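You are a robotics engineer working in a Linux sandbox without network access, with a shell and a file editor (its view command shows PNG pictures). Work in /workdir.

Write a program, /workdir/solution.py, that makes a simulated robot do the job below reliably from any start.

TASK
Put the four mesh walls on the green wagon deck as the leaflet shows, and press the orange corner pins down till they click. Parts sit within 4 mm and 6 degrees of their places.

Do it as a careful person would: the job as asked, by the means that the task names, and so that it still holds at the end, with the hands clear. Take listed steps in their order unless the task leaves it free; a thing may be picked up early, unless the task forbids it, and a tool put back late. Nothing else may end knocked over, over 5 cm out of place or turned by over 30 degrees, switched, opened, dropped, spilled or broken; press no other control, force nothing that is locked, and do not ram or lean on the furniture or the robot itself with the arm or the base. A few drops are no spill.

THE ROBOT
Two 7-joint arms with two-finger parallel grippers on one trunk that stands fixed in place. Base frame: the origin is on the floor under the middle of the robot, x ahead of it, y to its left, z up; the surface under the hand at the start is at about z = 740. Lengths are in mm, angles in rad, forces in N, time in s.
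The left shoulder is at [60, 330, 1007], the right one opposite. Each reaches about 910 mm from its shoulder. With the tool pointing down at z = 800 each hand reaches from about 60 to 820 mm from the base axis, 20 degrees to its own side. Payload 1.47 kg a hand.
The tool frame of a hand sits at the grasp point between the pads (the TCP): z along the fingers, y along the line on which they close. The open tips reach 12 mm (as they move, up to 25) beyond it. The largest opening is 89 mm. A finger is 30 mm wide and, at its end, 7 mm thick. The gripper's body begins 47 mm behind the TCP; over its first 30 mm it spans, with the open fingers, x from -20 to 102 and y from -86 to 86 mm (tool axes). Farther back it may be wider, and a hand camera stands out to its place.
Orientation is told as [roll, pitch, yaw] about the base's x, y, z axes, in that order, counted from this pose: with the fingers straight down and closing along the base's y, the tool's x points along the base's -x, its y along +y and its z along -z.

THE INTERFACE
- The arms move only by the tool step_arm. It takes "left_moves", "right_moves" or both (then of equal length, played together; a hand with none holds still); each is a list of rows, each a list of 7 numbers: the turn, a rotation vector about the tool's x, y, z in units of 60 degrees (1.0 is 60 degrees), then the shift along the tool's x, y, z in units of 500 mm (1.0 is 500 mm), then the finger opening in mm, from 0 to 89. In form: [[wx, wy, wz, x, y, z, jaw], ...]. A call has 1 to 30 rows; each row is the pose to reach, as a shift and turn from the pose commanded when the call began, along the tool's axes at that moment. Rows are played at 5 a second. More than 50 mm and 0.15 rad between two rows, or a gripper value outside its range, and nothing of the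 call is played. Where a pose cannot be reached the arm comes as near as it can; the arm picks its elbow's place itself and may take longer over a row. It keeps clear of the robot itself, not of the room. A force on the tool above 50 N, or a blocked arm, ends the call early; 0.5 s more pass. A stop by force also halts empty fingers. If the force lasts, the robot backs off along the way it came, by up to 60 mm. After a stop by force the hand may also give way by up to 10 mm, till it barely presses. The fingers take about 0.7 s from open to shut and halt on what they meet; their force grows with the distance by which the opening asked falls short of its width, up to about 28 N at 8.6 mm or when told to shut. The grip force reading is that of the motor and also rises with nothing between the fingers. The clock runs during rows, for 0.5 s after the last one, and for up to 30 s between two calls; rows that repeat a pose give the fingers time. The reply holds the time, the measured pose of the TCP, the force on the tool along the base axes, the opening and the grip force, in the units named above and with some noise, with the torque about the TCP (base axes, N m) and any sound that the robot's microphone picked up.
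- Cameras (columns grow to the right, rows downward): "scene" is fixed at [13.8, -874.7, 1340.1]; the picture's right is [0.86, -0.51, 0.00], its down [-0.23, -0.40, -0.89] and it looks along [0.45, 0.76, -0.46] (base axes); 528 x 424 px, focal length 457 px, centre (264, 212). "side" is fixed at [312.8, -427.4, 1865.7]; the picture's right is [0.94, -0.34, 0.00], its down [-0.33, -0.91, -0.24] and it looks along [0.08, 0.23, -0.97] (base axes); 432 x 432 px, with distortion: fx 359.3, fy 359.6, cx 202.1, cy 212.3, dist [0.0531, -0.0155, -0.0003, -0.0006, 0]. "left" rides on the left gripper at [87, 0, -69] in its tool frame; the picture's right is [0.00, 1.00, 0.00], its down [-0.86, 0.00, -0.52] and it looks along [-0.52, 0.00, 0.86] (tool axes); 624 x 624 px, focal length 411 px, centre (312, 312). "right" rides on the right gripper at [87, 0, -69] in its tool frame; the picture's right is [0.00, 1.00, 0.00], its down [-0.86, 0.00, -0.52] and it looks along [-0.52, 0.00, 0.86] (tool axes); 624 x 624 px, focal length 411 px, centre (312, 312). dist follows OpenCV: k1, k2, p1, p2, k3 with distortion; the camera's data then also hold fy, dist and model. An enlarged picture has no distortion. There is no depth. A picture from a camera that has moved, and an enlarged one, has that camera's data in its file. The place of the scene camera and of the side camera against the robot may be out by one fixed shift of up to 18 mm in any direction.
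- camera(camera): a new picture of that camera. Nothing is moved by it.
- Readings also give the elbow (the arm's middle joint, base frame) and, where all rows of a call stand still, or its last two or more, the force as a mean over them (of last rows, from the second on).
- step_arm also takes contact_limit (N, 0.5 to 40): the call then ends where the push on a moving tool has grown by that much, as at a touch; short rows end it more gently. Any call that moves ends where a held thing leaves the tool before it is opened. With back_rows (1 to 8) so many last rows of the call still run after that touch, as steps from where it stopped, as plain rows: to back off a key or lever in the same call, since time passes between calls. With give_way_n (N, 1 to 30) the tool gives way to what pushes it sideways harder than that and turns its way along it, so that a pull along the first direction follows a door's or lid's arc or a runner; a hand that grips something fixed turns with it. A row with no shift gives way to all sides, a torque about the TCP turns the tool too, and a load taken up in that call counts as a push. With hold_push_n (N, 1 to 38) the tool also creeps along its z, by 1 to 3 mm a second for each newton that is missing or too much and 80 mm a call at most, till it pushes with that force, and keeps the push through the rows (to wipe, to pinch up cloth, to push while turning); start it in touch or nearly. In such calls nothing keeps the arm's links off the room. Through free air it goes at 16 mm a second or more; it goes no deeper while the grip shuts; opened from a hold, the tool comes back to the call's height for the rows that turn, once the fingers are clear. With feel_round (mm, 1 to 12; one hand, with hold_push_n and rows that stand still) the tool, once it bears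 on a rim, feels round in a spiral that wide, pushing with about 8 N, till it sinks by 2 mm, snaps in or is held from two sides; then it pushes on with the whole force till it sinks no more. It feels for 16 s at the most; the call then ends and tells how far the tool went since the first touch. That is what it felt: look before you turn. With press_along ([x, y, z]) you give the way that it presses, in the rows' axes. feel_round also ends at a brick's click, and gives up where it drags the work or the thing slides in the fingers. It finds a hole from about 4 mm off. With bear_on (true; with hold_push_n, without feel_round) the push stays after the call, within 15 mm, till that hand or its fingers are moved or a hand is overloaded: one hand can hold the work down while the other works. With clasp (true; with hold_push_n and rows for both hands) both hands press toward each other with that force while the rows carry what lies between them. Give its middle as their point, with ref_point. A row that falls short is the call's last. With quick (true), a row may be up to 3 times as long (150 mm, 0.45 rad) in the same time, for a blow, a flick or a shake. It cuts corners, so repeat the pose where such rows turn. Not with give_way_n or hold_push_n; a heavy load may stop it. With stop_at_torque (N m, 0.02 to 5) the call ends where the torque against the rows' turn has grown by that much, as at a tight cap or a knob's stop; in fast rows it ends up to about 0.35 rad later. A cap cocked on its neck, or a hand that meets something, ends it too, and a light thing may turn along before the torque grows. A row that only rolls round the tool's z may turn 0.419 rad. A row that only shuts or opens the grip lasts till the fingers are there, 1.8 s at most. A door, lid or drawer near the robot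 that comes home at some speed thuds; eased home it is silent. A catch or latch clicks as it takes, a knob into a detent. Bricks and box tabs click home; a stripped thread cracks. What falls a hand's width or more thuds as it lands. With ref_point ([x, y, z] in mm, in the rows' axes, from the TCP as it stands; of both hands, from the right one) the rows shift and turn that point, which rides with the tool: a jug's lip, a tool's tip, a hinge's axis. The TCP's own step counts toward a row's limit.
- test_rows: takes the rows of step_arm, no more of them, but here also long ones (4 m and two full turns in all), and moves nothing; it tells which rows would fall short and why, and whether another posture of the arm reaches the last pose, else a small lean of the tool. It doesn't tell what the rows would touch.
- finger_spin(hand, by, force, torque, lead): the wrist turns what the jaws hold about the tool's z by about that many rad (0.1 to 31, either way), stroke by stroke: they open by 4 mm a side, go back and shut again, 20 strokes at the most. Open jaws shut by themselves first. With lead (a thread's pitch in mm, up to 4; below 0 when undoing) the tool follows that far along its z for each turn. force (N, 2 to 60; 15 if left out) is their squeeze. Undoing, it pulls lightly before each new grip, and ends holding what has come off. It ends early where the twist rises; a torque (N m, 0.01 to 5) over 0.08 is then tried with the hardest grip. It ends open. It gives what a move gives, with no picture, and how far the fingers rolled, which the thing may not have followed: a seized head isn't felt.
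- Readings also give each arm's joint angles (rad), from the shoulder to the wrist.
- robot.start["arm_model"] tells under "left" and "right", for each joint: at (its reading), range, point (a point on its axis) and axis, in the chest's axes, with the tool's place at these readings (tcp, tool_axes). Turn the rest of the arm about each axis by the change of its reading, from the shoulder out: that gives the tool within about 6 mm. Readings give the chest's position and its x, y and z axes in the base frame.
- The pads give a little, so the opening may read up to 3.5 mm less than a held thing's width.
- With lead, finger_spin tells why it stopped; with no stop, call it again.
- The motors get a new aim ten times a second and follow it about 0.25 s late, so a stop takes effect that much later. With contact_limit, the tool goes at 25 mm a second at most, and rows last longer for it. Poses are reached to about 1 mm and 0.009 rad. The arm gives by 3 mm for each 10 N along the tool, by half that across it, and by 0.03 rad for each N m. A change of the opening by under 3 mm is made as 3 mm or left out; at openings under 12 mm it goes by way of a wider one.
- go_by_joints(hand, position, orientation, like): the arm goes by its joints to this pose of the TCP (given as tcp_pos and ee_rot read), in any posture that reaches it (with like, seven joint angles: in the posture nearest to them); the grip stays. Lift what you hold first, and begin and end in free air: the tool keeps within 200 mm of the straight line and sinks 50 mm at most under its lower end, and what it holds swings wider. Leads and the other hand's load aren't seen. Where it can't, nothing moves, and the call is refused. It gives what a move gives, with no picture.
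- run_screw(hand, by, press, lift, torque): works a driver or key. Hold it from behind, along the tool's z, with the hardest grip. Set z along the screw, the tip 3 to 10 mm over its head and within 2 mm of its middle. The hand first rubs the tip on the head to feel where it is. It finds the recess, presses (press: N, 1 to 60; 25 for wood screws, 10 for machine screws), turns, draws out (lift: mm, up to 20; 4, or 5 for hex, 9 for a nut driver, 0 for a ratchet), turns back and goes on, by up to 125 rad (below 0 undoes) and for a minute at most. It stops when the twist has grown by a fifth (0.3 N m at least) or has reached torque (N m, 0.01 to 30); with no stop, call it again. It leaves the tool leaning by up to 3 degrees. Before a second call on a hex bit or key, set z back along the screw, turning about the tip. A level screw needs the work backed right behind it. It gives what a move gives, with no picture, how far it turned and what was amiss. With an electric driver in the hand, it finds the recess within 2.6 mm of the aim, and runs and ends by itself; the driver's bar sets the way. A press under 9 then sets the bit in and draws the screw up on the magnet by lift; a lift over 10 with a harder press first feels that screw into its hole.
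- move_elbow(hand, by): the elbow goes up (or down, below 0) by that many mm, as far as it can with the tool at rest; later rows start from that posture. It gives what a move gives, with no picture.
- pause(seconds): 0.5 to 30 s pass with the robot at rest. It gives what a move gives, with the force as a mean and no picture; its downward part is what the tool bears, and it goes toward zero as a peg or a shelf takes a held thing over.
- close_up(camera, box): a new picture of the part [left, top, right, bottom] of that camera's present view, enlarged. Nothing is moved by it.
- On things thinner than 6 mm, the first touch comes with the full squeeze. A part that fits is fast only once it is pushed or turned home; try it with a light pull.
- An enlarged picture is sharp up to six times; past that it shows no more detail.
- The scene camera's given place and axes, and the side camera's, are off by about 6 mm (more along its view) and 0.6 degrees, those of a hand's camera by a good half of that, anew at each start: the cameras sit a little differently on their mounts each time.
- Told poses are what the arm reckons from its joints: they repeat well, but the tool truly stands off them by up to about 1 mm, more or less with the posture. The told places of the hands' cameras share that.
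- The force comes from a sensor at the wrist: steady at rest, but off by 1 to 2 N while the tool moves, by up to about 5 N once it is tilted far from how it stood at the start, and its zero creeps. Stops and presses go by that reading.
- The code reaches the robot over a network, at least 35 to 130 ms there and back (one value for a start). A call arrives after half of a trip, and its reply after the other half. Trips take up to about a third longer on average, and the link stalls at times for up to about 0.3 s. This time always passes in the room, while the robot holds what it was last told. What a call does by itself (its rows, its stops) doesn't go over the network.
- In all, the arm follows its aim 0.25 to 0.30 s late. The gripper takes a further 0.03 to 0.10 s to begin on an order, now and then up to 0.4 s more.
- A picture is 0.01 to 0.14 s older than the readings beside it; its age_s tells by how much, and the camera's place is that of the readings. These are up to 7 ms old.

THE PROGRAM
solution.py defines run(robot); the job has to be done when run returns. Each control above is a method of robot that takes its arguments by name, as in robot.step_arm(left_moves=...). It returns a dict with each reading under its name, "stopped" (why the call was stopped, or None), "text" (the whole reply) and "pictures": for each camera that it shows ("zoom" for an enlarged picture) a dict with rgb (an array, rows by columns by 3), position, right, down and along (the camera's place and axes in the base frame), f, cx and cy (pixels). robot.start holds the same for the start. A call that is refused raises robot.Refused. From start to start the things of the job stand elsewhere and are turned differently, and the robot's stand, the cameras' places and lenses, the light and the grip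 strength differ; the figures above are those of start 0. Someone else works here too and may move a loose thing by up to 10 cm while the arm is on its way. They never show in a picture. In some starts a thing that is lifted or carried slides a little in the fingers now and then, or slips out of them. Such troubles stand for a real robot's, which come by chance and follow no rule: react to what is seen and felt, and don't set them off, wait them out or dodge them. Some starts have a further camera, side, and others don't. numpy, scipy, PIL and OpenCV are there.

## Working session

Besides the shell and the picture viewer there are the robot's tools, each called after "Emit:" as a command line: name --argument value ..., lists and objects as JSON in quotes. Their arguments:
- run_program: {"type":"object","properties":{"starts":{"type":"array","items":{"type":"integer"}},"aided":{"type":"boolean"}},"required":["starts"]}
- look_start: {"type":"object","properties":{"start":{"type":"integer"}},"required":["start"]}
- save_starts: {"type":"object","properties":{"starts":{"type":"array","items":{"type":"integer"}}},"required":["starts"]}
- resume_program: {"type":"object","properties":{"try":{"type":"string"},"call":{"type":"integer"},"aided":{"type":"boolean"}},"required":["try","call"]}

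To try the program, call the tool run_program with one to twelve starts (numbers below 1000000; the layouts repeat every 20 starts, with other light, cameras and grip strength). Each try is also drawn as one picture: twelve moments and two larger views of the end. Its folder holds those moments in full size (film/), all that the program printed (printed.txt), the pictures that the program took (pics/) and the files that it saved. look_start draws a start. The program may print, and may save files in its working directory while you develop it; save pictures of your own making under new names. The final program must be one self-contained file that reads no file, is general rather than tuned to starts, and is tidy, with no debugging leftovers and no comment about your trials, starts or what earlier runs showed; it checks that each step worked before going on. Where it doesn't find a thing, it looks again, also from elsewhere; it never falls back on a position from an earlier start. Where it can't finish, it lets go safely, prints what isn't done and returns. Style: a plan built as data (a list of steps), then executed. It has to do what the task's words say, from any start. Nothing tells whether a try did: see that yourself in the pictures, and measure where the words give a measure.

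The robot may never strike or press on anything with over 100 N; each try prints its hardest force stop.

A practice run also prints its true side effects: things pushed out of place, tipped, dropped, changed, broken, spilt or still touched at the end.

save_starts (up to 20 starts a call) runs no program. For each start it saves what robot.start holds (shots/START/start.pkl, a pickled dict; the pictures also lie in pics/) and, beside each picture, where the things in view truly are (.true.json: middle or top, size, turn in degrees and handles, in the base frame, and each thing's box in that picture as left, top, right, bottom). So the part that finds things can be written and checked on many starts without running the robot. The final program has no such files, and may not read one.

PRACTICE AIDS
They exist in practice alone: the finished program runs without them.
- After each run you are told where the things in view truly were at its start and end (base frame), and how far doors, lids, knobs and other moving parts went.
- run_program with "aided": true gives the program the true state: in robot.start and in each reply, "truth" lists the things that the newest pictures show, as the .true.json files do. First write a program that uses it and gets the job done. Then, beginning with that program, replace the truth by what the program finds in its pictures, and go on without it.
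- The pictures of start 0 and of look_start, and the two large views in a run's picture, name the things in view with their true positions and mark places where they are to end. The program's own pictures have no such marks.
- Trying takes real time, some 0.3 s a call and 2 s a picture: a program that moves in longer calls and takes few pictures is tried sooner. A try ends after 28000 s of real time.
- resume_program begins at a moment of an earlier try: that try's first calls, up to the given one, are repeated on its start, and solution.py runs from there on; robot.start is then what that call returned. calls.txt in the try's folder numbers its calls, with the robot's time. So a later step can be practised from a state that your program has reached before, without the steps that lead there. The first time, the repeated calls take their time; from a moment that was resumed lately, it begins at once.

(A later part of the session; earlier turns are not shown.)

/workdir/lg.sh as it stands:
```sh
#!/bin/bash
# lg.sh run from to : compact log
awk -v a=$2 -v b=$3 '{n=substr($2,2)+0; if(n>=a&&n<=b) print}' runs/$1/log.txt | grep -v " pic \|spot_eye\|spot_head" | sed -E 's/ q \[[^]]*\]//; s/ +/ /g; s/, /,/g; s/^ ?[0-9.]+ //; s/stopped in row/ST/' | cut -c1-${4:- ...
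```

Emit:
resume_program --try "027_start6" --call 216

```text
start 6: the program ran to its end; ended at 632 s after 209 calls; force stops 0; side effects: none; picture: runs/033_start6/film.png
truly, at the start (base frame, mm): short mesh end middle [369.0, 385.0, 811.0], turned 0.0 degrees; long mesh side middle [551.0, 320.0, 811.0], turned -90.0 degrees; short mesh end middle [369.0, -185.0, 811.0], turned 0.0 degrees; long mesh side middle [551.0, -120.0, 811.0], turned -90.0 degrees; corner pin middle [308.0, 465.0, 819.0], turned -90.0 degrees; corner pin middle [398.0, 465.0, 819.0], turned -90.0 degrees; corner pin middle [308.0, -265.0, 819.0], turned -90.0 degrees; corner pin middle [398.0, -265.0, 819.0], turned -90.0 degrees; wagon deck middle [374.0, 100.0, 762.0], turned -90.0 degrees; wagon bed kit board middle [403.0, 100.0, 768.0], turned -90.0 degrees
truly, at the end (base frame, mm): short mesh end middle [374.0, 300.0, 813.0], turned 0.0 degrees; long mesh side middle [489.0, 100.0, 813.0], turned -90.0 degrees; short mesh end middle [375.0, -100.0, 813.0], turned 0.0 degrees; long mesh side middle [259.0, 100.0, 813.0], turned -90.0 degrees; corner pin middle [259.0, 300.0, 827.0], turned -58.0 degrees; corner pin middle [398.0, 465.0, 819.0], turned -90.0 degrees; corner pin middle [308.0, -265.0, 819.0], turned -90.0 degrees; corner pin middle [398.0, -265.0, 819.0], turned -90.0 degrees
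the near left pin: the fingers met something on their way in
the near left pin: the fingers met something on their way in
the near left pin: the left hand cannot get to its place
the near left pin: the fingers met something on their way in
the near left pin True 631.6 209
```

Emit:
resume_program --try "027_start16" --call 214

```text
start 16: the program ran to its end; ended at 483 s after 108 calls; force stops 0; side effects: none; picture: runs/034_start16/film.png
truly, at the start (base frame, mm): short mesh end middle [469.0, 235.0, 811.0], turned 0.0 degrees; long mesh side middle [651.0, 170.0, 811.0], turned -90.0 degrees; short mesh end middle [469.0, -335.0, 811.0], turned 0.0 degrees; long mesh side middle [651.0, -270.0, 811.0], turned -90.0 degrees; corner pin middle [408.0, 315.0, 819.0], turned -90.0 degrees; corner pin middle [498.0, 315.0, 819.0], turned -90.0 degrees; corner pin middle [408.0, -415.0, 819.0], turned -90.0 degrees; corner pin middle [498.0, -415.0, 819.0], turned -90.0 degrees; wagon deck middle [474.0, -50.0, 762.0], turned -90.0 degrees; wagon bed kit board middle [503.0, -50.0, 768.0], turned -90.0 degrees
truly, at the end (base frame, mm): short mesh end middle [474.0, 150.0, 813.0], turned 0.0 degrees; long mesh side middle [359.0, -50.0, 814.0], turned -90.0 degrees; short mesh end middle [474.0, -250.0, 813.0], turned 0.0 degrees; long mesh side middle [589.0, -50.0, 813.0], turned -90.0 degrees; corner pin middle [359.0, 150.0, 827.0], turned 169.0 degrees; corner pin middle [498.0, 315.0, 819.0], turned -90.0 degrees; corner pin middle [408.0, -415.0, 819.0], turned -90.0 degrees; corner pin middle [498.0, -415.0, 819.0], turned -90.0 degrees
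the near left pin True 482.6 108
```

Emit:
resume_program --try "027_start2" --call 230

```text
start 2: the program ran to its end; ended at 484 s after 110 calls; force stops 0; side effects: none; picture: runs/035_start2/film.png
truly, at the start (base frame, mm): short mesh end middle [369.0, 285.0, 811.0], turned 0.0 degrees; long mesh side middle [551.0, 220.0, 811.0], turned -90.0 degrees; short mesh end middle [369.0, -285.0, 811.0], turned 0.0 degrees; long mesh side middle [551.0, -220.0, 811.0], turned -90.0 degrees; corner pin middle [308.0, 365.0, 819.0], turned -90.0 degrees; corner pin middle [398.0, 365.0, 819.0], turned -90.0 degrees; corner pin middle [308.0, -365.0, 819.0], turned -90.0 degrees; corner pin middle [398.0, -365.0, 819.0], turned -90.0 degrees; wagon deck middle [374.0, 0.0, 762.0], turned -90.0 degrees; wagon bed kit board middle [403.0, 0.0, 768.0], turned -90.0 degrees
truly, at the end (base frame, mm): short mesh end middle [374.0, 200.0, 813.0], turned 0.0 degrees; long mesh side middle [489.0, 1.0, 814.0], turned -90.0 degrees; short mesh end middle [375.0, -200.0, 813.0], turned 0.0 degrees; long mesh side middle [259.0, 1.0, 813.0], turned -90.0 degrees; corner pin middle [308.0, 365.0, 819.0], turned -106.0 degrees; corner pin middle [489.0, 200.0, 827.0], turned 75.0 degrees; corner pin middle [308.0, -365.0, 819.0], turned -90.0 degrees; corner pin middle [398.0, -365.0, 819.0], turned -90.0 degrees
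the far left pin True 484.2 110
```

Emit:
resume_program --try "027_start5" --call 260

```text
start 5: the program ran to its end; ended at 490 s after 91 calls; force stops 0; side effects: wg pin on the floor; picture: runs/036_start5/film.png
truly, at the start (base frame, mm): short mesh end middle [419.0, 385.0, 811.0], turned 0.0 degrees; long mesh side middle [601.0, 320.0, 811.0], turned -90.0 degrees; short mesh end middle [419.0, -185.0, 811.0], turned 0.0 degrees; long mesh side middle [601.0, -120.0, 811.0], turned -90.0 degrees; corner pin middle [358.0, 465.0, 819.0], turned -90.0 degrees; corner pin middle [448.0, 465.0, 819.0], turned -90.0 degrees; corner pin middle [358.0, -265.0, 819.0], turned -90.0 degrees; corner pin middle [448.0, -265.0, 819.0], turned -90.0 degrees; wagon deck middle [424.0, 100.0, 762.0], turned -90.0 degrees; wagon bed kit board middle [453.0, 100.0, 768.0], turned -90.0 degrees
truly, at the end (base frame, mm): short mesh end middle [424.0, 301.0, 813.0], turned 0.0 degrees; long mesh side middle [539.0, 100.0, 813.0], turned -90.0 degrees; short mesh end middle [424.0, -100.0, 813.0], turned 0.0 degrees; long mesh side middle [308.0, 101.0, 814.0], turned -90.0 degrees; corner pin middle [228.0, 462.0, 7.0], turned -152.0 degrees; corner pin middle [448.0, 464.0, 819.0], turned -93.0 degrees; corner pin middle [309.0, -100.0, 827.0], turned 141.0 degrees; corner pin middle [448.0, -265.0, 819.0], turned -90.0 degrees
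the near right pin True 489.8 91
```

Emit:
resume_program --try "027_start12" --call 251

```text
start 12: the program ran to its end; ended at 515 s after 108 calls; force stops 0; side effects: none; picture: runs/037_start12/film.png
truly, at the start (base frame, mm): short mesh end middle [369.0, 335.0, 811.0], turned 0.0 degrees; long mesh side middle [551.0, 270.0, 811.0], turned -90.0 degrees; short mesh end middle [369.0, -235.0, 811.0], turned 0.0 degrees; long mesh side middle [551.0, -170.0, 811.0], turned -90.0 degrees; corner pin middle [308.0, 415.0, 819.0], turned -90.0 degrees; corner pin middle [398.0, 415.0, 819.0], turned -90.0 degrees; corner pin middle [308.0, -315.0, 819.0], turned -90.0 degrees; corner pin middle [398.0, -315.0, 819.0], turned -90.0 degrees; wagon deck middle [374.0, 50.0, 762.0], turned -90.0 degrees; wagon bed kit board middle [403.0, 50.0, 768.0], turned -90.0 degrees
truly, at the end (base frame, mm): short mesh end middle [373.0, 250.0, 813.0], turned 0.0 degrees; long mesh side middle [489.0, 50.0, 813.0], turned -90.0 degrees; short mesh end middle [375.0, -150.0, 813.0], turned 0.0 degrees; long mesh side middle [259.0, 51.0, 813.0], turned -90.0 degrees; corner pin middle [307.0, 415.0, 819.0], turned -68.0 degrees; corner pin middle [489.0, 250.0, 827.0], turned -167.0 degrees; corner pin middle [308.0, -315.0, 819.0], turned -90.0 degrees; corner pin middle [398.0, -315.0, 819.0], turned -90.0 degrees
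the far left pin True 514.5 108
```

Emit:
resume_program --try "027_start14" --call 256

```text
start 14: the program ran to its end; ended at 524 s after 109 calls; force stops 0; side effects: none; picture: runs/038_start14/film.png
truly, at the start (base frame, mm): short mesh end middle [469.0, 335.0, 811.0], turned 0.0 degrees; long mesh side middle [651.0, 270.0, 811.0], turned -90.0 degrees; short mesh end middle [469.0, -235.0, 811.0], turned 0.0 degrees; long mesh side middle [651.0, -170.0, 811.0], turned -90.0 degrees; corner pin middle [408.0, 415.0, 819.0], turned -90.0 degrees; corner pin middle [498.0, 415.0, 819.0], turned -90.0 degrees; corner pin middle [408.0, -315.0, 819.0], turned -90.0 degrees; corner pin middle [498.0, -315.0, 819.0], turned -90.0 degrees; wagon deck middle [474.0, 50.0, 762.0], turned -90.0 degrees; wagon bed kit board middle [503.0, 50.0, 768.0], turned -90.0 degrees
truly, at the end (base frame, mm): short mesh end middle [474.0, 250.0, 813.0], turned 0.0 degrees; long mesh side middle [589.0, 51.0, 813.0], turned -90.0 degrees; short mesh end middle [475.0, -150.0, 813.0], turned 0.0 degrees; long mesh side middle [359.0, 50.0, 814.0], turned -90.0 degrees; corner pin middle [375.0, 293.0, 811.0], turned -88.0 degrees; corner pin middle [498.0, 414.0, 819.0], turned -113.0 degrees; corner pin middle [359.0, -150.0, 827.0], turned 167.0 degrees; corner pin middle [498.0, -315.0, 819.0], turned -90.0 degrees
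the near right pin True 524.4 109
```

Emit:
resume_program --try "027_start0" --call 386

```text
start 0: the program ran to its end; ended at 757 s after 107 calls; force stops 0; side effects: wg pin on the floor; picture: runs/039_start0/film.png
truly, at the start (base frame, mm): short mesh end middle [419.0, 185.0, 811.0], turned 0.0 degrees; long mesh side middle [601.0, 120.0, 811.0], turned -90.0 degrees; short mesh end middle [419.0, -385.0, 811.0], turned 0.0 degrees; long mesh side middle [601.0, -320.0, 811.0], turned -90.0 degrees; corner pin middle [358.0, 265.0, 819.0], turned -90.0 degrees; corner pin middle [448.0, 265.0, 819.0], turned -90.0 degrees; corner pin middle [358.0, -465.0, 819.0], turned -90.0 degrees; corner pin middle [448.0, -465.0, 819.0], turned -90.0 degrees; wagon deck middle [424.0, -100.0, 762.0], turned -90.0 degrees; wagon bed kit board middle [453.0, -100.0, 768.0], turned -90.0 degrees
truly, at the end (base frame, mm): short mesh end middle [424.0, 100.0, 813.0], turned 0.0 degrees; long mesh side middle [309.0, -100.0, 813.0], turned -90.0 degrees; short mesh end middle [424.0, -300.0, 813.0], turned 0.0 degrees; long mesh side middle [539.0, -100.0, 813.0], turned -90.0 degrees; corner pin middle [422.0, 197.0, 759.0], turned -129.0 degrees; corner pin middle [538.0, 100.0, 891.0], turned -74.0 degrees; corner pin middle [230.0, -492.0, 7.0], turned 3.0 degrees; corner pin middle [539.0, -300.0, 827.0], turned 100.0 degrees
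the far right pin True 757.3 107
```

Emit:
resume_program --try "027_start9" --call 283

```text
start 9: the program ran to its end; ended at 523 s after 79 calls; force stops 0; side effects: none; picture: runs/040_start9/film.png
truly, at the start (base frame, mm): short mesh end middle [369.0, 185.0, 811.0], turned 0.0 degrees; long mesh side middle [551.0, 120.0, 811.0], turned -90.0 degrees; short mesh end middle [369.0, -385.0, 811.0], turned 0.0 degrees; long mesh side middle [551.0, -320.0, 811.0], turned -90.0 degrees; corner pin middle [308.0, 265.0, 819.0], turned -90.0 degrees; corner pin middle [398.0, 265.0, 819.0], turned -90.0 degrees; corner pin middle [308.0, -465.0, 819.0], turned -90.0 degrees; corner pin middle [398.0, -465.0, 819.0], turned -90.0 degrees; wagon deck middle [374.0, -100.0, 762.0], turned -90.0 degrees; wagon bed kit board middle [403.0, -100.0, 768.0], turned -90.0 degrees
truly, at the end (base frame, mm): short mesh end middle [374.0, 100.0, 813.0], turned 0.0 degrees; long mesh side middle [259.0, -100.0, 813.0], turned -90.0 degrees; short mesh end middle [374.0, -299.0, 813.0], turned 0.0 degrees; long mesh side middle [489.0, -99.0, 814.0], turned -90.0 degrees; corner pin middle [275.0, 147.0, 808.0], turned -85.0 degrees; corner pin middle [527.0, 225.0, 755.0], turned 80.0 degrees; corner pin middle [309.0, -465.0, 819.0], turned -93.0 degrees; corner pin middle [489.0, -300.0, 827.0], turned -81.0 degrees
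the far right pin True 523.4 79
```

Emit:
resume_program --try "027_start16" --call 277

```text
start 16: the program ran to its end; ended at 842 s after 474 calls; force stops 0; side effects: wg pin on the floor; picture: runs/041_start16/film.png
truly, at the start (base frame, mm): short mesh end middle [469.0, 235.0, 811.0], turned 0.0 degrees; long mesh side middle [651.0, 170.0, 811.0], turned -90.0 degrees; short mesh end middle [469.0, -335.0, 811.0], turned 0.0 degrees; long mesh side middle [651.0, -270.0, 811.0], turned -90.0 degrees; corner pin middle [408.0, 315.0, 819.0], turned -90.0 degrees; corner pin middle [498.0, 315.0, 819.0], turned -90.0 degrees; corner pin middle [408.0, -415.0, 819.0], turned -90.0 degrees; corner pin middle [498.0, -415.0, 819.0], turned -90.0 degrees; wagon deck middle [474.0, -50.0, 762.0], turned -90.0 degrees; wagon bed kit board middle [503.0, -50.0, 768.0], turned -90.0 degrees
truly, at the end (base frame, mm): short mesh end middle [474.0, 150.0, 813.0], turned 0.0 degrees; long mesh side middle [359.0, -50.0, 813.0], turned -90.0 degrees; short mesh end middle [474.0, -250.0, 813.0], turned 0.0 degrees; long mesh side middle [589.0, -50.0, 813.0], turned -90.0 degrees; corner pin middle [361.0, 243.0, 759.0], turned -133.0 degrees; corner pin middle [497.0, 315.0, 819.0], turned -100.0 degrees; corner pin middle [270.0, 11.0, 7.0], turned 174.0 degrees; corner pin middle [498.0, -415.0, 819.0], turned -90.0 degrees
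the near right pin: it is not seen anywhere
the near right pin: it is not seen anywhere
the near right pin: it is not seen anywhere
the near right pin: it is not seen anywhere
the near right pin: it is not seen anywhere
the near right pin: it is not seen anywhere
the near right pin: it is not seen anywhere
the near right pin: it is not seen anywhere
the near right pin False 842.3 474
```

Emit:
resume_program --try "019_start61" --call 194

```text
start 61: the program ran to its end; ended at 417 s after 81 calls; force stops 0; side effects: none; picture: runs/042_start61/film.png
truly, at the start (base frame, mm): short mesh end middle [419.0, 185.0, 811.0], turned 0.0 degrees; long mesh side middle [601.0, 120.0, 811.0], turned -90.0 degrees; short mesh end middle [419.0, -385.0, 811.0], turned 0.0 degrees; long mesh side middle [601.0, -320.0, 811.0], turned -90.0 degrees; corner pin middle [358.0, 265.0, 819.0], turned -90.0 degrees; corner pin middle [448.0, 265.0, 819.0], turned -90.0 degrees; corner pin middle [358.0, -465.0, 819.0], turned -90.0 degrees; corner pin middle [448.0, -465.0, 819.0], turned -90.0 degrees; wagon deck middle [424.0, -100.0, 762.0], turned -90.0 degrees; wagon bed kit board middle [453.0, -100.0, 768.0], turned -90.0 degrees
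truly, at the end (base frame, mm): short mesh end middle [424.0, 100.0, 813.0], turned 0.0 degrees; long mesh side middle [309.0, -100.0, 813.0], turned -90.0 degrees; short mesh end middle [424.0, -300.0, 813.0], turned 0.0 degrees; long mesh side middle [539.0, -100.0, 813.0], turned -90.0 degrees; corner pin middle [358.0, 265.0, 819.0], turned -90.0 degrees; corner pin middle [448.0, 265.0, 819.0], turned -90.0 degrees; corner pin middle [358.0, -465.0, 819.0], turned -90.0 degrees; corner pin middle [448.0, -465.0, 819.0], turned -90.0 degrees
the far long side True 417.1 81
```

Emit:
resume_program --try "019_start62" --call 277

```text
start 62: the program ran to its end; ended at 478 s after 63 calls; force stops 0; side effects: none; picture: runs/043_start62/film.png
truly, at the start (base frame, mm): short mesh end middle [369.0, 285.0, 811.0], turned 0.0 degrees; long mesh side middle [551.0, 220.0, 811.0], turned -90.0 degrees; short mesh end middle [369.0, -285.0, 811.0], turned 0.0 degrees; long mesh side middle [551.0, -220.0, 811.0], turned -90.0 degrees; corner pin middle [308.0, 365.0, 819.0], turned -90.0 degrees; corner pin middle [398.0, 365.0, 819.0], turned -90.0 degrees; corner pin middle [308.0, -365.0, 819.0], turned -90.0 degrees; corner pin middle [398.0, -365.0, 819.0], turned -90.0 degrees; wagon deck middle [374.0, 0.0, 762.0], turned -90.0 degrees; wagon bed kit board middle [403.0, 0.0, 768.0], turned -90.0 degrees
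truly, at the end (base frame, mm): short mesh end middle [373.0, 200.0, 813.0], turned 0.0 degrees; long mesh side middle [523.0, 220.0, 814.0], turned -90.0 degrees; short mesh end middle [375.0, -200.0, 813.0], turned 0.0 degrees; long mesh side middle [258.0, 1.0, 813.0], turned -90.0 degrees; corner pin middle [308.0, 365.0, 819.0], turned -90.0 degrees; corner pin middle [398.0, 365.0, 819.0], turned -90.0 degrees; corner pin middle [308.0, -365.0, 819.0], turned -90.0 degrees; corner pin middle [398.0, -365.0, 819.0], turned -90.0 degrees
the near long side True 477.9 63
```

Emit:
resume_program --try "019_start65" --call 148

```text
start 65: the program ran to its end; ended at 337 s after 82 calls; force stops 0; side effects: none; picture: runs/044_start65/film.png
truly, at the start (base frame, mm): short mesh end middle [419.0, 385.0, 811.0], turned 0.0 degrees; long mesh side middle [601.0, 320.0, 811.0], turned -90.0 degrees; short mesh end middle [419.0, -185.0, 811.0], turned 0.0 degrees; long mesh side middle [601.0, -120.0, 811.0], turned -90.0 degrees; corner pin middle [358.0, 465.0, 819.0], turned -90.0 degrees; corner pin middle [448.0, 465.0, 819.0], turned -90.0 degrees; corner pin middle [358.0, -265.0, 819.0], turned -90.0 degrees; corner pin middle [448.0, -265.0, 819.0], turned -90.0 degrees; wagon deck middle [424.0, 100.0, 762.0], turned -90.0 degrees; wagon bed kit board middle [453.0, 100.0, 768.0], turned -90.0 degrees
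truly, at the end (base frame, mm): short mesh end middle [423.0, 300.0, 813.0], turned 0.0 degrees; long mesh side middle [539.0, 101.0, 813.0], turned -90.0 degrees; short mesh end middle [424.0, -100.0, 813.0], turned 0.0 degrees; long mesh side middle [601.0, -120.0, 811.0], turned -90.0 degrees; corner pin middle [358.0, 465.0, 819.0], turned -90.0 degrees; corner pin middle [448.0, 465.0, 819.0], turned -90.0 degrees; corner pin middle [358.0, -265.0, 819.0], turned -90.0 degrees; corner pin middle [448.0, -265.0, 819.0], turned -90.0 degrees
the far long side True 337.3 82
```

Emit:
resume_program --try "019_start68" --call 93

```text
start 68: the program ran to its end; ended at 244 s after 69 calls; force stops 0; side effects: none; picture: runs/045_start68/film.png
truly, at the start (base frame, mm): short mesh end middle [419.0, 285.0, 811.0], turned 0.0 degrees; long mesh side middle [601.0, 220.0, 811.0], turned -90.0 degrees; short mesh end middle [419.0, -285.0, 811.0], turned 0.0 degrees; long mesh side middle [601.0, -220.0, 811.0], turned -90.0 degrees; corner pin middle [358.0, 365.0, 819.0], turned -90.0 degrees; corner pin middle [448.0, 365.0, 819.0], turned -90.0 degrees; corner pin middle [358.0, -365.0, 819.0], turned -90.0 degrees; corner pin middle [448.0, -365.0, 819.0], turned -90.0 degrees; wagon deck middle [424.0, 0.0, 762.0], turned -90.0 degrees; wagon bed kit board middle [453.0, 0.0, 768.0], turned -90.0 degrees
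truly, at the end (base frame, mm): short mesh end middle [424.0, 200.0, 813.0], turned 0.0 degrees; long mesh side middle [601.0, 220.0, 811.0], turned -90.0 degrees; short mesh end middle [425.0, -200.0, 813.0], turned 0.0 degrees; long mesh side middle [601.0, -220.0, 811.0], turned -90.0 degrees; corner pin middle [358.0, 365.0, 819.0], turned -90.0 degrees; corner pin middle [448.0, 365.0, 819.0], turned -90.0 degrees; corner pin middle [358.0, -365.0, 819.0], turned -90.0 degrees; corner pin middle [448.0, -365.0, 819.0], turned -90.0 degrees
the right short end True 244.3 69
```

```bash
cd /workdir && cat runs/019_start62/printed.txt | head; grep STEP runs/019_start62/log.txt; for r in 042_start61 043_start62 044_start65 045_start68; do echo == $r; ./lg.sh $r 0 300 200 | grep -v "w 8[89]\|climb\|truth\| step \|go_b\|held_wall"; done
```

```text
the far long side: it slipped out of the fingers
the far long side: the fingers met something on the way down
the far long side: the fingers met something on the way down
the far long side: the fingers met something on the way down
the far long side: the fingers met something on the way down
the far long side: the fingers met something on the way down
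the far long side: the fingers met something on the way down
the far long side: the fingers met something on the way down
the near long side mode 0.29 call 277 [([523.0, 220.0, 814.0], -90.0, 32), ([565.0, -219.0, 811.0], -86.0, 6)]
  56.3 #36 STEP the left short end
 112.6 #70 STEP the right short end
 162.4 #104 STEP the far long side
 351.4 #258 STEP the near long side
== 042_start61
#1 STEP the far long side
#5 pinpoint (.,[599.87,-118.1,872.38],[1.0,-0.0,0.0],.) -> None
#5 sight (WNone,.,P([599.9,-318.1,872.4] [180.0,0.0,90.0])) -> None
#23 fit_wall ([9],.,[599.87,-318.1,822.38],[9]) -> P([541.6,-249.0,863.3] [160.8,0.1,90.3])
#41 fit_wall ([9],.,[558.08,-248.97,816.05],[9]) -> P([542.4,-249.1,863.3] [161.5,0.0,90.2])
#43 fit_deck ((.),P([423.2,-101.2,772.4] [0.0,0.0,-0.0]),[-1.16,-3.98,-7.95,0.0,-0.0,-0.0],10,[10]) -> (P([423.2,-101.2,772.4] [0.0,0.0,-0.0]),[-1.16,-3.98,-7.95,0.0,-0.0,-0.0],1)
#43 choose_grip (.,.,WNone) -> (Grip(P([0.0,0.0,14.0] [0.0,0.0,0.0])),P([542.4,-249.1,863.3] [161.5,0.0,90.2]))
#50 grasp (.,P([546.8,-249.1,850.0] [161.5,0.0,90.2]),12,32,0) -> None
#62 fit_wall ((.,.,.,.),.,[420.13,-50.14,1033.88],[9]) -> P([421.9,-52.5,1083.9] [179.3,0.1,-0.4])
#63 gauge_wall (.,.,WP([2.0,-0.1,-14.0] [-0.5,-0.0,0.0])) -> None
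#69 lower_wall (.,.,WP([2.0,-0.1,-14.0] [-0.5,-0.0,0.0]),P([538.2,-101.2,872.4] [180.0,0.0,90.0])) -> True
#75 pinpoint (.,[538.14,-301.2,872.43],[1.0,-0.0,0.0],.) -> [537.85,-301.36,872.62]
#79 pinpoint (.,[538.21,98.8,872.43],[1.0,-0.0,0.0],.) -> [538.1,98.43,873.31]
#79 sight (WP([2.0,-0.1,-14.0] [-0.5,-0.0,0.0]),.,P([538.2,-101.2,872.4] [180.0,0.0,90.0])) -> P([538.0,-101.5,873.0] [180.0,0.0,90.0])
#79 carry_out (.,the far long side) -> True
== 043_start62
#1 STEP the near long side
#5 pinpoint (.,[548.93,-417.54,873.15],[1.0,-0.0,0.0],.) -> None
#5 sight (WNone,.,P([548.9,-217.5,873.1] [180.0,0.0,90.0])) -> None
#23 fit_wall ([9],.,[548.93,-217.54,823.15],[9]) -> P([569.9,-219.4,870.1] [173.9,0.1,-86.4])
#25 fit_deck ((.),P([372.8,-0.1,772.5] [0.0,0.0,0.0]),[0.57,1.82,-2.21,0.0,-0.0,0.0],10,[10]) -> (P([373.3,0.3,772.5] [0.0,0.0,0.0]),[0.57,1.82,-2.21,0.0,-0.0,0.0],4)
#25 choose_grip (.,.,WNone) -> (Grip(P([0.0,0.0,14.0] [0.0,0.0,0.0])),P([569.9,-219.4,870.1] [-173.9,-0.1,93.6]))
#30 grasp (.,P([568.4,-219.5,856.2] [-173.9,-0.1,93.6]),12,32,0) -> None
#42 fit_wall ((.,.,.,.),.,[420.28,-49.91,1034.43],[9]) -> P([420.2,-48.9,1085.5] [-179.2,0.4,179.9])
#43 gauge_wall (.,.,WP([-0.5,-0.1,-15.5] [-0.6,0.5,-0.0])) -> None
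#49 lower_wall (.,.,WP([-0.5,-0.1,-15.5] [-0.6,0.5,-0.0]),P([258.3,0.2,872.5] [180.0,0.0,90.0])) -> True
#56 pinpoint (.,[258.36,-199.77,872.51],[1.0,0.0,0.0],.) -> [257.13,-199.39,873.03]
#61 pinpoint (.,[258.18,200.23,872.51],[1.0,0.0,0.0],.) -> [257.49,200.4,872.88]
#61 sight (WP([-0.5,-0.1,-15.5] [-0.6,0.5,-0.0]),.,P([258.3,0.2,872.5] [180.0,0.0,90.0])) -> P([257.3,0.5,873.0] [180.0,0.0,89.9])
#61 carry_out (.,the near long side) -> True
== 044_start65
#1 STEP the far long side
#5 pinpoint (.,[600.75,119.33,872.66],[1.0,-0.0,0.0],.) -> None
#5 sight (WNone,.,P([600.8,319.3,872.7] [180.0,0.0,90.0])) -> None
#23 fit_wall ([9],.,[600.75,319.33,822.66],[9]) -> P([543.6,210.7,867.9] [166.1,-0.1,89.8])
#41 fit_wall ([9],.,[555.61,210.73,819.32],[9]) -> P([543.7,211.4,867.9] [-166.2,0.1,-90.2])
#44 fit_deck ((.),P([425.3,101.3,772.7] [0.0,0.0,0.2]),[-1.64,-0.12,0.72,-0.01,0.0,0.0],10,[10]) -> (P([424.6,101.0,772.7] [0.0,0.0,0.3]),[-1.64,-0.12,0.72,-0.01,0.0,0.0],4)
#44 choose_grip (.,.,WNone) -> (Grip(P([0.0,0.0,14.0] [0.0,0.0,0.0])),P([543.7,211.4,867.9] [-166.2,0.1,-90.2]))
#51 grasp (.,P([547.1,211.5,854.3] [-166.2,0.1,-90.2]),12,32,0) -> None
#63 fit_wall ((.,.,.,.),.,[419.7,49.67,1033.04],[9]) -> P([420.8,51.1,1081.9] [179.8,-0.1,-179.2])
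#64 gauge_wall (.,.,WP([1.0,0.0,-12.3] [0.0,-0.0,0.0])) -> None
#70 lower_wall (.,.,WP([1.0,0.0,-12.3] [0.0,-0.0,0.0]),P([539.6,101.5,872.7] [180.0,0.0,-89.7])) -> True
#76 pinpoint (.,[538.75,301.53,872.66],[-1.0,-0.0,0.0],.) -> [538.85,301.42,872.42]
#80 pinpoint (.,[540.53,-98.47,872.66],[-1.0,-0.0,0.0],.) -> [540.62,-99.16,872.6]
#80 sight (WP([1.0,0.0,-12.3] [0.0,-0.0,0.0]),.,P([539.6,101.5,872.7] [180.0,0.0,-89.7])) -> P([539.7,101.1,872.5] [180.0,0.0,90.3])
#80 carry_out (.,the far long side) -> True
== 045_start68
#1 STEP the right short end
#5 pinpoint (.,[529.18,-286.09,850.33],[0.0,-1.0,0.0],.) -> [535.77,-310.58,849.98]
#5 sight (WNone,.,P([414.2,-286.1,872.3] [180.0,0.0,0.0])) -> None
#23 fit_wall ([9],.,[414.18,-286.09,822.33],[9]) -> P([420.2,-316.5,870.3] [163.2,0.1,180.0])
#25 fit_deck ((.),P([425.4,0.6,770.6] [0.0,0.0,-0.0]),[-5.49,0.2,-1.02,-0.0,0.01,-0.0],10,[10]) -> (P([425.3,0.1,770.6] [0.0,0.0,0.0]),[-5.49,0.2,-1.02,-0.0,0.01,-0.0],4)
#25 choose_grip (.,.,WNone) -> (Grip(P([0.0,0.0,14.0] [0.0,0.0,0.0])),P([420.2,-316.5,870.3] [-163.2,-0.1,-0.0]))
#29 grasp (.,P([420.3,-312.4,856.9] [-163.2,-0.1,-0.0]),12,32,0) -> None
#41 fit_wall ((.,.,.,.),.,[419.35,-50.19,1033.74],[9]) -> P([418.3,-51.0,1086.4] [-179.3,1.2,179.7])
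#42 gauge_wall (.,.,WP([-1.6,-0.1,-16.5] [-0.9,1.2,-0.0])) -> None
#57 lower_wall (.,.,WP([-1.6,-0.1,-16.5] [-0.9,1.2,-0.0]),P([425.4,-199.9,870.6] [180.0,0.0,0.0])) -> True
#63 pinpoint (.,[540.42,-199.79,848.62],[0.0,-1.0,0.0],.) -> [541.1,-199.41,847.83]
#67 pinpoint (.,[310.42,-199.98,848.62],[0.0,-1.0,0.0],.) -> [310.27,-199.97,848.0]
#67 sight (WP([-1.6,-0.1,-16.5] [-0.9,1.2,-0.0]),.,P([425.4,-199.9,870.6] [180.0,0.0,0.0])) -> P([425.7,-199.7,869.9] [180.0,0.0,0.1])
#67 carry_out (.,the right short end) -> True
```

Emit:
resume_program --try "019_start72" --call 184

```text
start 72: the program ran to its end; ended at 684 s after 263 calls; force stops 0; side effects: none; picture: runs/046_start72/film.png
truly, at the start (base frame, mm): short mesh end middle [369.0, 335.0, 811.0], turned 0.0 degrees; long mesh side middle [551.0, 270.0, 811.0], turned -90.0 degrees; short mesh end middle [369.0, -235.0, 811.0], turned 0.0 degrees; long mesh side middle [551.0, -170.0, 811.0], turned -90.0 degrees; corner pin middle [308.0, 415.0, 819.0], turned -90.0 degrees; corner pin middle [398.0, 415.0, 819.0], turned -90.0 degrees; corner pin middle [308.0, -315.0, 819.0], turned -90.0 degrees; corner pin middle [398.0, -315.0, 819.0], turned -90.0 degrees; wagon deck middle [374.0, 50.0, 762.0], turned -90.0 degrees; wagon bed kit board middle [403.0, 50.0, 768.0], turned -90.0 degrees
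truly, at the end (base frame, mm): short mesh end middle [371.0, 249.0, 813.0], turned 0.0 degrees; long mesh side middle [484.0, 47.0, 813.0], turned -91.0 degrees; short mesh end middle [367.0, -151.0, 813.0], turned -1.0 degrees; long mesh side middle [255.0, 50.0, 813.0], turned -91.0 degrees; corner pin middle [307.0, 414.0, 819.0], turned -91.0 degrees; corner pin middle [397.0, 413.0, 819.0], turned -91.0 degrees; corner pin middle [300.0, -316.0, 819.0], turned -91.0 degrees; corner pin middle [390.0, -317.0, 819.0], turned -91.0 degrees
the near long side: it is stuck
the near long side: it is stuck
the near long side: it is stuck
the near long side: it is stuck
the near long side: it is stuck
the near long side: it is stuck
the near long side: it is stuck
the near long side False 683.8 263
```

Emit:
resume_program --try "019_start76" --call 125

```text
start 76: the program ran to its end; ended at 299 s after 76 calls; force stops 0; side effects: none; picture: runs/047_start76/film.png
truly, at the start (base frame, mm): short mesh end middle [469.0, 235.0, 811.0], turned 0.0 degrees; long mesh side middle [651.0, 170.0, 811.0], turned -90.0 degrees; short mesh end middle [469.0, -335.0, 811.0], turned 0.0 degrees; long mesh side middle [651.0, -270.0, 811.0], turned -90.0 degrees; corner pin middle [408.0, 315.0, 819.0], turned -90.0 degrees; corner pin middle [498.0, 315.0, 819.0], turned -90.0 degrees; corner pin middle [408.0, -415.0, 819.0], turned -90.0 degrees; corner pin middle [498.0, -415.0, 819.0], turned -90.0 degrees; wagon deck middle [474.0, -50.0, 762.0], turned -90.0 degrees; wagon bed kit board middle [503.0, -50.0, 768.0], turned -90.0 degrees
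truly, at the end (base frame, mm): short mesh end middle [474.0, 150.0, 813.0], turned 0.0 degrees; long mesh side middle [359.0, -50.0, 813.0], turned -90.0 degrees; short mesh end middle [474.0, -250.0, 813.0], turned 0.0 degrees; long mesh side middle [651.0, -270.0, 811.0], turned -90.0 degrees; corner pin middle [408.0, 315.0, 819.0], turned -90.0 degrees; corner pin middle [498.0, 315.0, 819.0], turned -90.0 degrees; corner pin middle [408.0, -415.0, 819.0], turned -90.0 degrees; corner pin middle [498.0, -415.0, 819.0], turned -90.0 degrees
the near long side True 298.5 76
```

Emit:
resume_program --try "017_start59" --call 129

```text
start 59: the program ran to its end; ended at 294 s after 63 calls; force stops 0; side effects: none; picture: runs/048_start59/film.png
truly, at the start (base frame, mm): short mesh end middle [369.0, 335.0, 811.0], turned 0.0 degrees; long mesh side middle [551.0, 270.0, 811.0], turned -90.0 degrees; short mesh end middle [369.0, -235.0, 811.0], turned 0.0 degrees; long mesh side middle [551.0, -170.0, 811.0], turned -90.0 degrees; corner pin middle [308.0, 415.0, 819.0], turned -90.0 degrees; corner pin middle [398.0, 415.0, 819.0], turned -90.0 degrees; corner pin middle [308.0, -315.0, 819.0], turned -90.0 degrees; corner pin middle [398.0, -315.0, 819.0], turned -90.0 degrees; wagon deck middle [374.0, 50.0, 762.0], turned -90.0 degrees; wagon bed kit board middle [403.0, 50.0, 768.0], turned -90.0 degrees
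truly, at the end (base frame, mm): short mesh end middle [374.0, 250.0, 813.0], turned 0.0 degrees; long mesh side middle [489.0, 51.0, 813.0], turned -90.0 degrees; short mesh end middle [375.0, -150.0, 813.0], turned 0.0 degrees; long mesh side middle [551.0, -170.0, 811.0], turned -90.0 degrees; corner pin middle [308.0, 415.0, 819.0], turned -90.0 degrees; corner pin middle [398.0, 415.0, 819.0], turned -90.0 degrees; corner pin middle [308.0, -315.0, 819.0], turned -90.0 degrees; corner pin middle [398.0, -315.0, 819.0], turned -90.0 degrees
the far long side True 293.6 63
```

Emit:
resume_program --try "019_start63" --call 56

```text
start 63: the program ran to its end; ended at 302 s after 139 calls; force stops 0; side effects: none; picture: runs/049_start63/film.png
truly, at the start (base frame, mm): short mesh end middle [369.0, 235.0, 811.0], turned 0.0 degrees; long mesh side middle [551.0, 170.0, 811.0], turned -90.0 degrees; short mesh end middle [369.0, -335.0, 811.0], turned 0.0 degrees; long mesh side middle [551.0, -270.0, 811.0], turned -90.0 degrees; corner pin middle [308.0, 315.0, 819.0], turned -90.0 degrees; corner pin middle [398.0, 315.0, 819.0], turned -90.0 degrees; corner pin middle [308.0, -415.0, 819.0], turned -90.0 degrees; corner pin middle [398.0, -415.0, 819.0], turned -90.0 degrees; wagon deck middle [374.0, -50.0, 762.0], turned -90.0 degrees; wagon bed kit board middle [403.0, -50.0, 768.0], turned -90.0 degrees
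truly, at the end (base frame, mm): short mesh end middle [374.0, 150.0, 813.0], turned 0.0 degrees; long mesh side middle [551.0, 170.0, 811.0], turned -90.0 degrees; short mesh end middle [369.0, -335.0, 811.0], turned 0.0 degrees; long mesh side middle [551.0, -270.0, 811.0], turned -90.0 degrees; corner pin middle [308.0, 315.0, 819.0], turned -90.0 degrees; corner pin middle [398.0, 315.0, 819.0], turned -90.0 degrees; corner pin middle [308.0, -415.0, 819.0], turned -90.0 degrees; corner pin middle [398.0, -415.0, 819.0], turned -90.0 degrees
the left short end True 301.7 139
```

Emit:
resume_program --try "019_start66" --call 127

```text
start 66: the program ran to its end; ended at 284 s after 62 calls; force stops 0; side effects: none; picture: runs/050_start66/film.png
truly, at the start (base frame, mm): short mesh end middle [369.0, 385.0, 811.0], turned 0.0 degrees; long mesh side middle [551.0, 320.0, 811.0], turned -90.0 degrees; short mesh end middle [369.0, -185.0, 811.0], turned 0.0 degrees; long mesh side middle [551.0, -120.0, 811.0], turned -90.0 degrees; corner pin middle [308.0, 465.0, 819.0], turned -90.0 degrees; corner pin middle [398.0, 465.0, 819.0], turned -90.0 degrees; corner pin middle [308.0, -265.0, 819.0], turned -90.0 degrees; corner pin middle [398.0, -265.0, 819.0], turned -90.0 degrees; wagon deck middle [374.0, 100.0, 762.0], turned -90.0 degrees; wagon bed kit board middle [403.0, 100.0, 768.0], turned -90.0 degrees
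truly, at the end (base frame, mm): short mesh end middle [373.0, 300.0, 813.0], turned 0.0 degrees; long mesh side middle [489.0, 100.0, 813.0], turned -90.0 degrees; short mesh end middle [374.0, -100.0, 813.0], turned 0.0 degrees; long mesh side middle [551.0, -120.0, 811.0], turned -90.0 degrees; corner pin middle [308.0, 465.0, 819.0], turned -90.0 degrees; corner pin middle [398.0, 465.0, 819.0], turned -90.0 degrees; corner pin middle [308.0, -265.0, 819.0], turned -90.0 degrees; corner pin middle [398.0, -265.0, 819.0], turned -90.0 degrees
the far long side True 284.4 62
```

```bash
cd /workdir && cat runs/019_start72/printed.txt; ./lg.sh 046_start72 0 175 200 | grep -v "w 8[89]\|climb\|truth\|go_b"
```

```text
the right short end: it slipped out of the fingers
the near long side mode 0.47 call 184 [([544.0, -174.0, 820.0], -89.0, 6)]
#1 step r [ 546.2 -171. 1004.7] [0.002,0.002,-1.566] F [0.4,-0.1,-0.1] T [-0.02,0.05,-0.01] w 64.0 
#1 STEP the near long side
#5 pinpoint (.,[548.93,-365.85,872.11],[1.0,-0.0,0.0],.) -> [542.57,-377.21,866.14]
#5 sight (WNone,.,P([548.9,-165.8,872.1] [180.0,0.0,90.0])) -> None
#23 fit_wall ([9],.,[548.93,-165.85,822.11],[9]) -> P([537.0,-177.6,878.9] [-175.5,3.6,-88.5])
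#25 fit_deck ((.),P([372.4,50.2,771.5] [0.0,0.0,-0.1]),[-2.93,0.99,-2.41,-0.0,-0.01,-0.0],10,[10]) -> (P([372.4,50.2,771.5] [0.0,0.0,-0.1]),[-2.93,0.99,-2.41,-0.0,-0.01,-0.0],2)
#25 choose_grip (.,.,WNone) -> (Grip(P([0.0,0.0,14.0] [0.0,0.0,0.0])),P([537.0,-177.6,878.9] [175.5,-3.6,91.5]))
#26 step r [ 528.7 -185.7 993.4] [0.077,0.064,-1.552] F [0.2,0.4,0.3] T [-0.08,0.03,-0.01] w 32.0 
#27 step r [ 533. -179.1 925. ] [0.077,0.065,-1.543] F [0.2,0.4,-0.1] T [-0.07,0.03,-0.01] w 32.0 
#28 step r [ 538.4 -178. 864.4] [0.077,0.063,-1.543] F [0.4,0.5,0.3] T [-0.11,0.06,-0.01] w 32.0 
#29 step r [ 538.8 -176.8 865.6] [0.077,0.064,-1.543] F [0.4,0.2,0.1] T [-0.04,0.03,-0.02] w 32.0 
#30 step r [ 537.8 -176.7 865.6] [0.077,0.064,-1.543] F [0.7,0.3,0.2] T [-0.07,0.07,0.01] w 32.0 
#31 step r [ 538.3 -176.7 865.8] [0.08,0.065,-1.54] F [3.0,0.3,0.8] T [-0.1,-0.03,0.09] w 11.7 
#31 grasp (.,P([538.1,-176.7,865.0] [175.5,-3.6,91.5]),12,32,0) -> None
#32 step r [ 536.4 -177.6 866.6] [0.079,0.056,-1.532] F [0.6,-0.8,-3.2] T [-0.27,-0.01,0.03] w 11.7 ST 2 (right hand): the force on the tool changed
#33 step r [ 537.9 -176.4 867.9] [0.08,0.064,-1.541] F [0.4,0.4,0.1] T [-0.08,0.05,0.0] w 32.0 
#34 step r [ 538.1 -176.6 1001.5] [0.082,0.064,-1.541] F [0.4,0.4,-0.1] T [-0.07,0.05,-0.01] w 32.0 
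#52 fit_wall ([9],.,[540.81,-174.32,829.2],[9]) -> P([533.2,-178.2,878.4] [-175.2,3.7,-87.8])
#54 fit_deck ((.),P([372.4,50.2,771.5] [0.0,0.0,-0.1]),[-2.93,0.99,-2.41,-0.0,-0.01,-0.0],10,[10]) -> (P([371.9,50.3,771.5] [0.0,0.0,-0.1]),[-2.93,0.99,-2.41,-0.0,-0.01,-0.0],3)
#54 choose_grip (.,.,WNone) -> (Grip(P([-20.0,0.0,14.0] [0.0,0.0,0.0])),P([533.2,-178.2,878.4] [175.2,-3.7,92.2]))
#55 step r [ 525.9 -204.6 990.4] [0.08,0.068,-1.531] F [0.3,0.5,-0.1] T [-0.1,0.05,0.0] w 32.0 
#56 step r [ 530.4 -200.7 922.8] [0.082,0.065,-1.532] F [0.3,0.1,0.0] T [-0.06,0.03,-0.01] w 32.0 
#57 step r [ 535.1 -197.5 863.2] [0.082,0.065,-1.53] F [0.2,0.1,0.1] T [-0.05,0.04,0.01] w 32.0 
#58 step r [ 536.4 -197.5 863.7] [0.091,0.065,-1.529] F [3.4,0.5,0.1] T [-0.11,0.03,0.06] w 11.7 
#58 grasp (.,P([535.1,-197.3,863.2] [175.2,-3.7,92.2]),12,32,0) -> None
#59 step r [ 534.2 -198.7 863.8] [0.087,0.056,-1.527] F [-0.8,-1.2,-0.1] T [-0.27,0.11,-0.11] w 11.7 ST 2 (right hand): the force on the tool changed
#60 step r [ 534.8 -197.2 864.7] [0.089,0.064,-1.527] F [0.5,0.0,0.1] T [-0.02,0.05,0.0] w 32.0 
#61 step r [ 535.3 -197.4 1001.2] [0.089,0.066,-1.527] F [0.2,0.4,0.3] T [-0.1,0.02,-0.01] w 32.0 
#79 fit_wall ([9],.,[537.23,-174.91,828.71],[9]) -> P([528.9,-179.7,878.8] [175.3,-3.5,92.4])
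#81 fit_deck ((.),P([371.9,50.3,771.5] [0.0,0.0,-0.1]),[-2.93,0.99,-2.41,-0.0,-0.01,-0.0],10,[10]) -> (P([369.6,49.8,771.5] [0.0,0.0,-0.4]),[-2.93,0.99,-2.41,-0.0,-0.01,-0.0],3)
#81 choose_grip (.,.,WNone) -> (Grip(P([20.0,0.0,14.0] [0.0,0.0,0.0])),P([528.9,-179.7,878.8] [175.3,-3.5,92.4]))
#82 step r [ 517.9 -167.9 994.2] [0.078,0.058,-1.527] F [0.3,0.3,-0.1] T [-0.05,0.04,0.0] w 31.6 
#83 step r [ 524.7 -163.2 926.1] [0.08,0.065,-1.529] F [0.5,0.0,0.0] T [-0.03,0.06,0.0] w 31.6 
#84 step r [ 529.7 -158.6 865.8] [0.08,0.065,-1.529] F [0.5,0.5,0.2] T [-0.1,0.07,0.01] w 31.6 
#85 step r [ 530.5 -158.6 866.2] [0.084,0.056,-1.527] F [3.9,0.0,0.2] T [-0.05,0.01,0.28] w 11.7 
#85 grasp (.,P([529.1,-158.8,866.1] [175.3,-3.5,92.4]),12,32,0) -> None
#86 step r [ 528.5 -159.1 866.7] [0.082,0.049,-1.518] F [2.0,0.5,-4.0] T [-0.26,0.11,0.16] w 11.7 ST 2 (right hand): the force on the tool changed
#87 step r [ 529.2 -158.2 868.4] [0.084,0.059,-1.529] F [0.5,0.2,-0.2] T [-0.06,0.07,0.01] w 32.0 
#88 step r [ 528.7 -158.4 1001.7] [0.084,0.059,-1.529] F [0.4,0.6,0.1] T [-0.1,0.06,0.0] w 32.0 
#106 fit_wall ([9],.,[532.83,-176.49,829.05],[9]) -> P([525.5,-172.4,869.2] [-174.4,0.0,-86.8])
#108 fit_deck ((.),P([369.6,49.8,771.5] [0.0,0.0,-0.4]),[-2.93,0.99,-2.41,-0.0,-0.01,-0.0],10,[10]) -> (P([369.2,49.2,771.5] [0.0,0.0,-0.5]),[-2.93,0.99,-2.41,-0.0,-0.01,-0.0],2)
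#108 choose_grip (.,.,WNone) -> (Grip(P([-50.0,0.0,14.0] [0.0,0.0,0.0])),P([525.5,-172.4,869.2] [174.4,-0.0,93.2]))
#109 step r [ 515.9 -224.6 985.6] [0.098,0.0,-1.517] F [0.3,0.5,0.1] T [-0.1,0.03,-0.01] w 31.6 
#110 step r [ 523.2 -223. 915. ] [0.096,0.0,-1.517] F [0.4,0.5,0.2] T [-0.09,0.05,0.0] w 31.6 
#111 step r [ 530.2 -222.4 854.7] [0.098,0.0,-1.517] F [0.4,0.5,0.1] T [-0.09,0.04,-0.02] w 31.6 
#112 step r [ 530.4 -222.4 854.9] [0.1,-0.002,-1.511] F [1.3,0.6,0.7] T [-0.13,-0.04,0.14] w 11.7 
#112 grasp (.,P([529.6,-222.3,855.2] [174.4,-0.0,93.2]),12,32,0) -> None
#113 step r [ 529.4 -222.3 854.9] [0.098,-0.005,-1.508] F [0.8,0.5,-1.8] T [0.09,0.03,0.19] w 11.7 ST 2 (right hand): the force on the tool changed
#114 step r [ 529.8 -222.1 856.4] [0.097,-0.005,-1.517] F [0.5,0.8,-0.2] T [-0.14,0.07,-0.02] w 32.0 
#115 step r [ 530. -222.2 1001.2] [0.097,-0.005,-1.517] F [0.8,0.7,-0.2] T [-0.11,0.1,-0.01] w 32.0 
#133 fit_wall ([9],.,[530.31,-172.11,819.39],[9]) -> P([521.7,-173.5,869.0] [-173.2,-0.4,-86.1])
#135 fit_deck ((.),P([369.2,49.2,771.5] [0.0,0.0,-0.5]),[-2.93,0.99,-2.41,-0.0,-0.01,-0.0],10,[10]) -> (P([369.0,49.2,771.5] [0.0,0.0,-0.6]),[-2.93,0.99,-2.41,-0.0,-0.01,-0.0],2)
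#135 choose_grip (.,.,WNone) -> (Grip(P([-5.0,0.0,14.0] [0.0,0.0,0.0])),P([521.7,-173.5,869.0] [173.2,0.4,93.9]))
#136 step r [ 509.6 -180. 986.6] [0.12,-0.009,-1.503] F [0.2,0.9,0.3] T [-0.17,0.02,-0.02] w 31.6 
#137 step r [ 516.3 -178.4 914.9] [0.12,-0.009,-1.503] F [0.4,0.6,0.3] T [-0.11,0.04,-0.02] w 31.6 
#138 step r [ 523.5 -178.2 854.3] [0.12,-0.009,-1.503] F [0.2,0.7,0.6] T [-0.13,0.03,-0.01] w 31.6 
#139 step r [ 523.5 -178.3 855.3] [0.12,-0.009,-1.503] F [0.2,0.7,0.4] T [-0.13,0.01,-0.02] w 31.6 
#140 step r [ 524.8 -178.6 855.8] [0.12,-0.009,-1.501] F [3.0,0.4,0.2] T [-0.14,0.06,0.02] w 11.7 
#140 grasp (.,P([523.7,-178.5,855.2] [173.2,0.4,93.9]),12,32,0) -> None
#141 step r [ 523.1 -179.1 856.6] [0.113,-0.012,-1.487] F [2.8,-0.7,-3.8] T [-0.37,0.09,0.28] w 11.7 ST 2 (right hand): the force on the tool changed
#142 step r [ 522.8 -178.9 856. ] [0.113,-0.018,-1.485] F [0.4,0.6,0.2] T [-0.11,0.05,-0.02] w 32.0 
#143 step r [ 522.8 -180.9 1003.2] [0.124,-0.007,-1.505] F [0.3,0.6,0.2] T [-0.12,0.04,-0.03] w 32.0 
#161 fit_wall ([9],.,[527.67,-173.45,819.4],[9]) -> P([518.7,-173.5,869.6] [173.1,-0.3,95.1])
#163 fit_deck ((.),P([369.0,49.2,771.5] [0.0,0.0,-0.6]),[-2.93,0.99,-2.41,-0.0,-0.01,-0.0],10,[10]) -> (P([368.6,49.2,771.5] [0.0,0.0,-0.5]),[-2.93,0.99,-2.41,-0.0,-0.01,-0.0],3)
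#163 choose_grip (.,.,WNone) -> (Grip(P([-20.0,1.4,13.9] [-9.7,0.0,0.0])),P([518.7,-173.5,869.6] [173.1,-0.3,95.1]))
#164 step r [ 486.8 -197.1 980.8] [0.288,0.003,-1.485] F [0.2,1.1,0.0] T [-0.17,0.01,-0.05] w 32.0 
#165 step r [ 505.8 -194.7 913.7] [0.289,0.012,-1.483] F [0.3,1.0,0.0] T [-0.17,0.03,-0.05] w 32.0 
#166 step r [ 523.8 -192.4 856. ] [0.295,0.0,-1.477] F [0.1,1.1,0.0] T [-0.16,0.01,-0.05] w 32.0 
#167 step r [ 523.4 -193.5 855.9] [0.295,0.0,-1.477] F [0.4,1.1,0.0] T [-0.18,0.03,-0.06] w 32.0 
#168 step r [ 523.7 -193.5 856.3] [0.276,0.002,-1.475] F [2.6,0.6,2.0] T [-0.39,0.65,-0.14] w 13.3 
#168 grasp (.,P([523.5,-193.1,855.9] [163.4,-0.3,95.1]),12,32,0) -> None
#169 step r [ 522.4 -194.1 857.2] [0.27,-0.012,-1.466] F [1.7,1.8,-2.1] T [-0.56,0.43,0.11] w 13.3 ST 3 (right hand): the force on the tool changed
#170 step r [ 523.6 -193.5 858.4] [0.293,0.002,-1.477] F [0.4,1.1,-0.2] T [-0.18,0.04,-0.06] w 33.5 
#171 step r [ 523.3 -193.5 1001.4] [0.293,0.002,-1.477] F [0.3,1.1,0.1] T [-0.18,0.02,-0.06] w 33.5 
```

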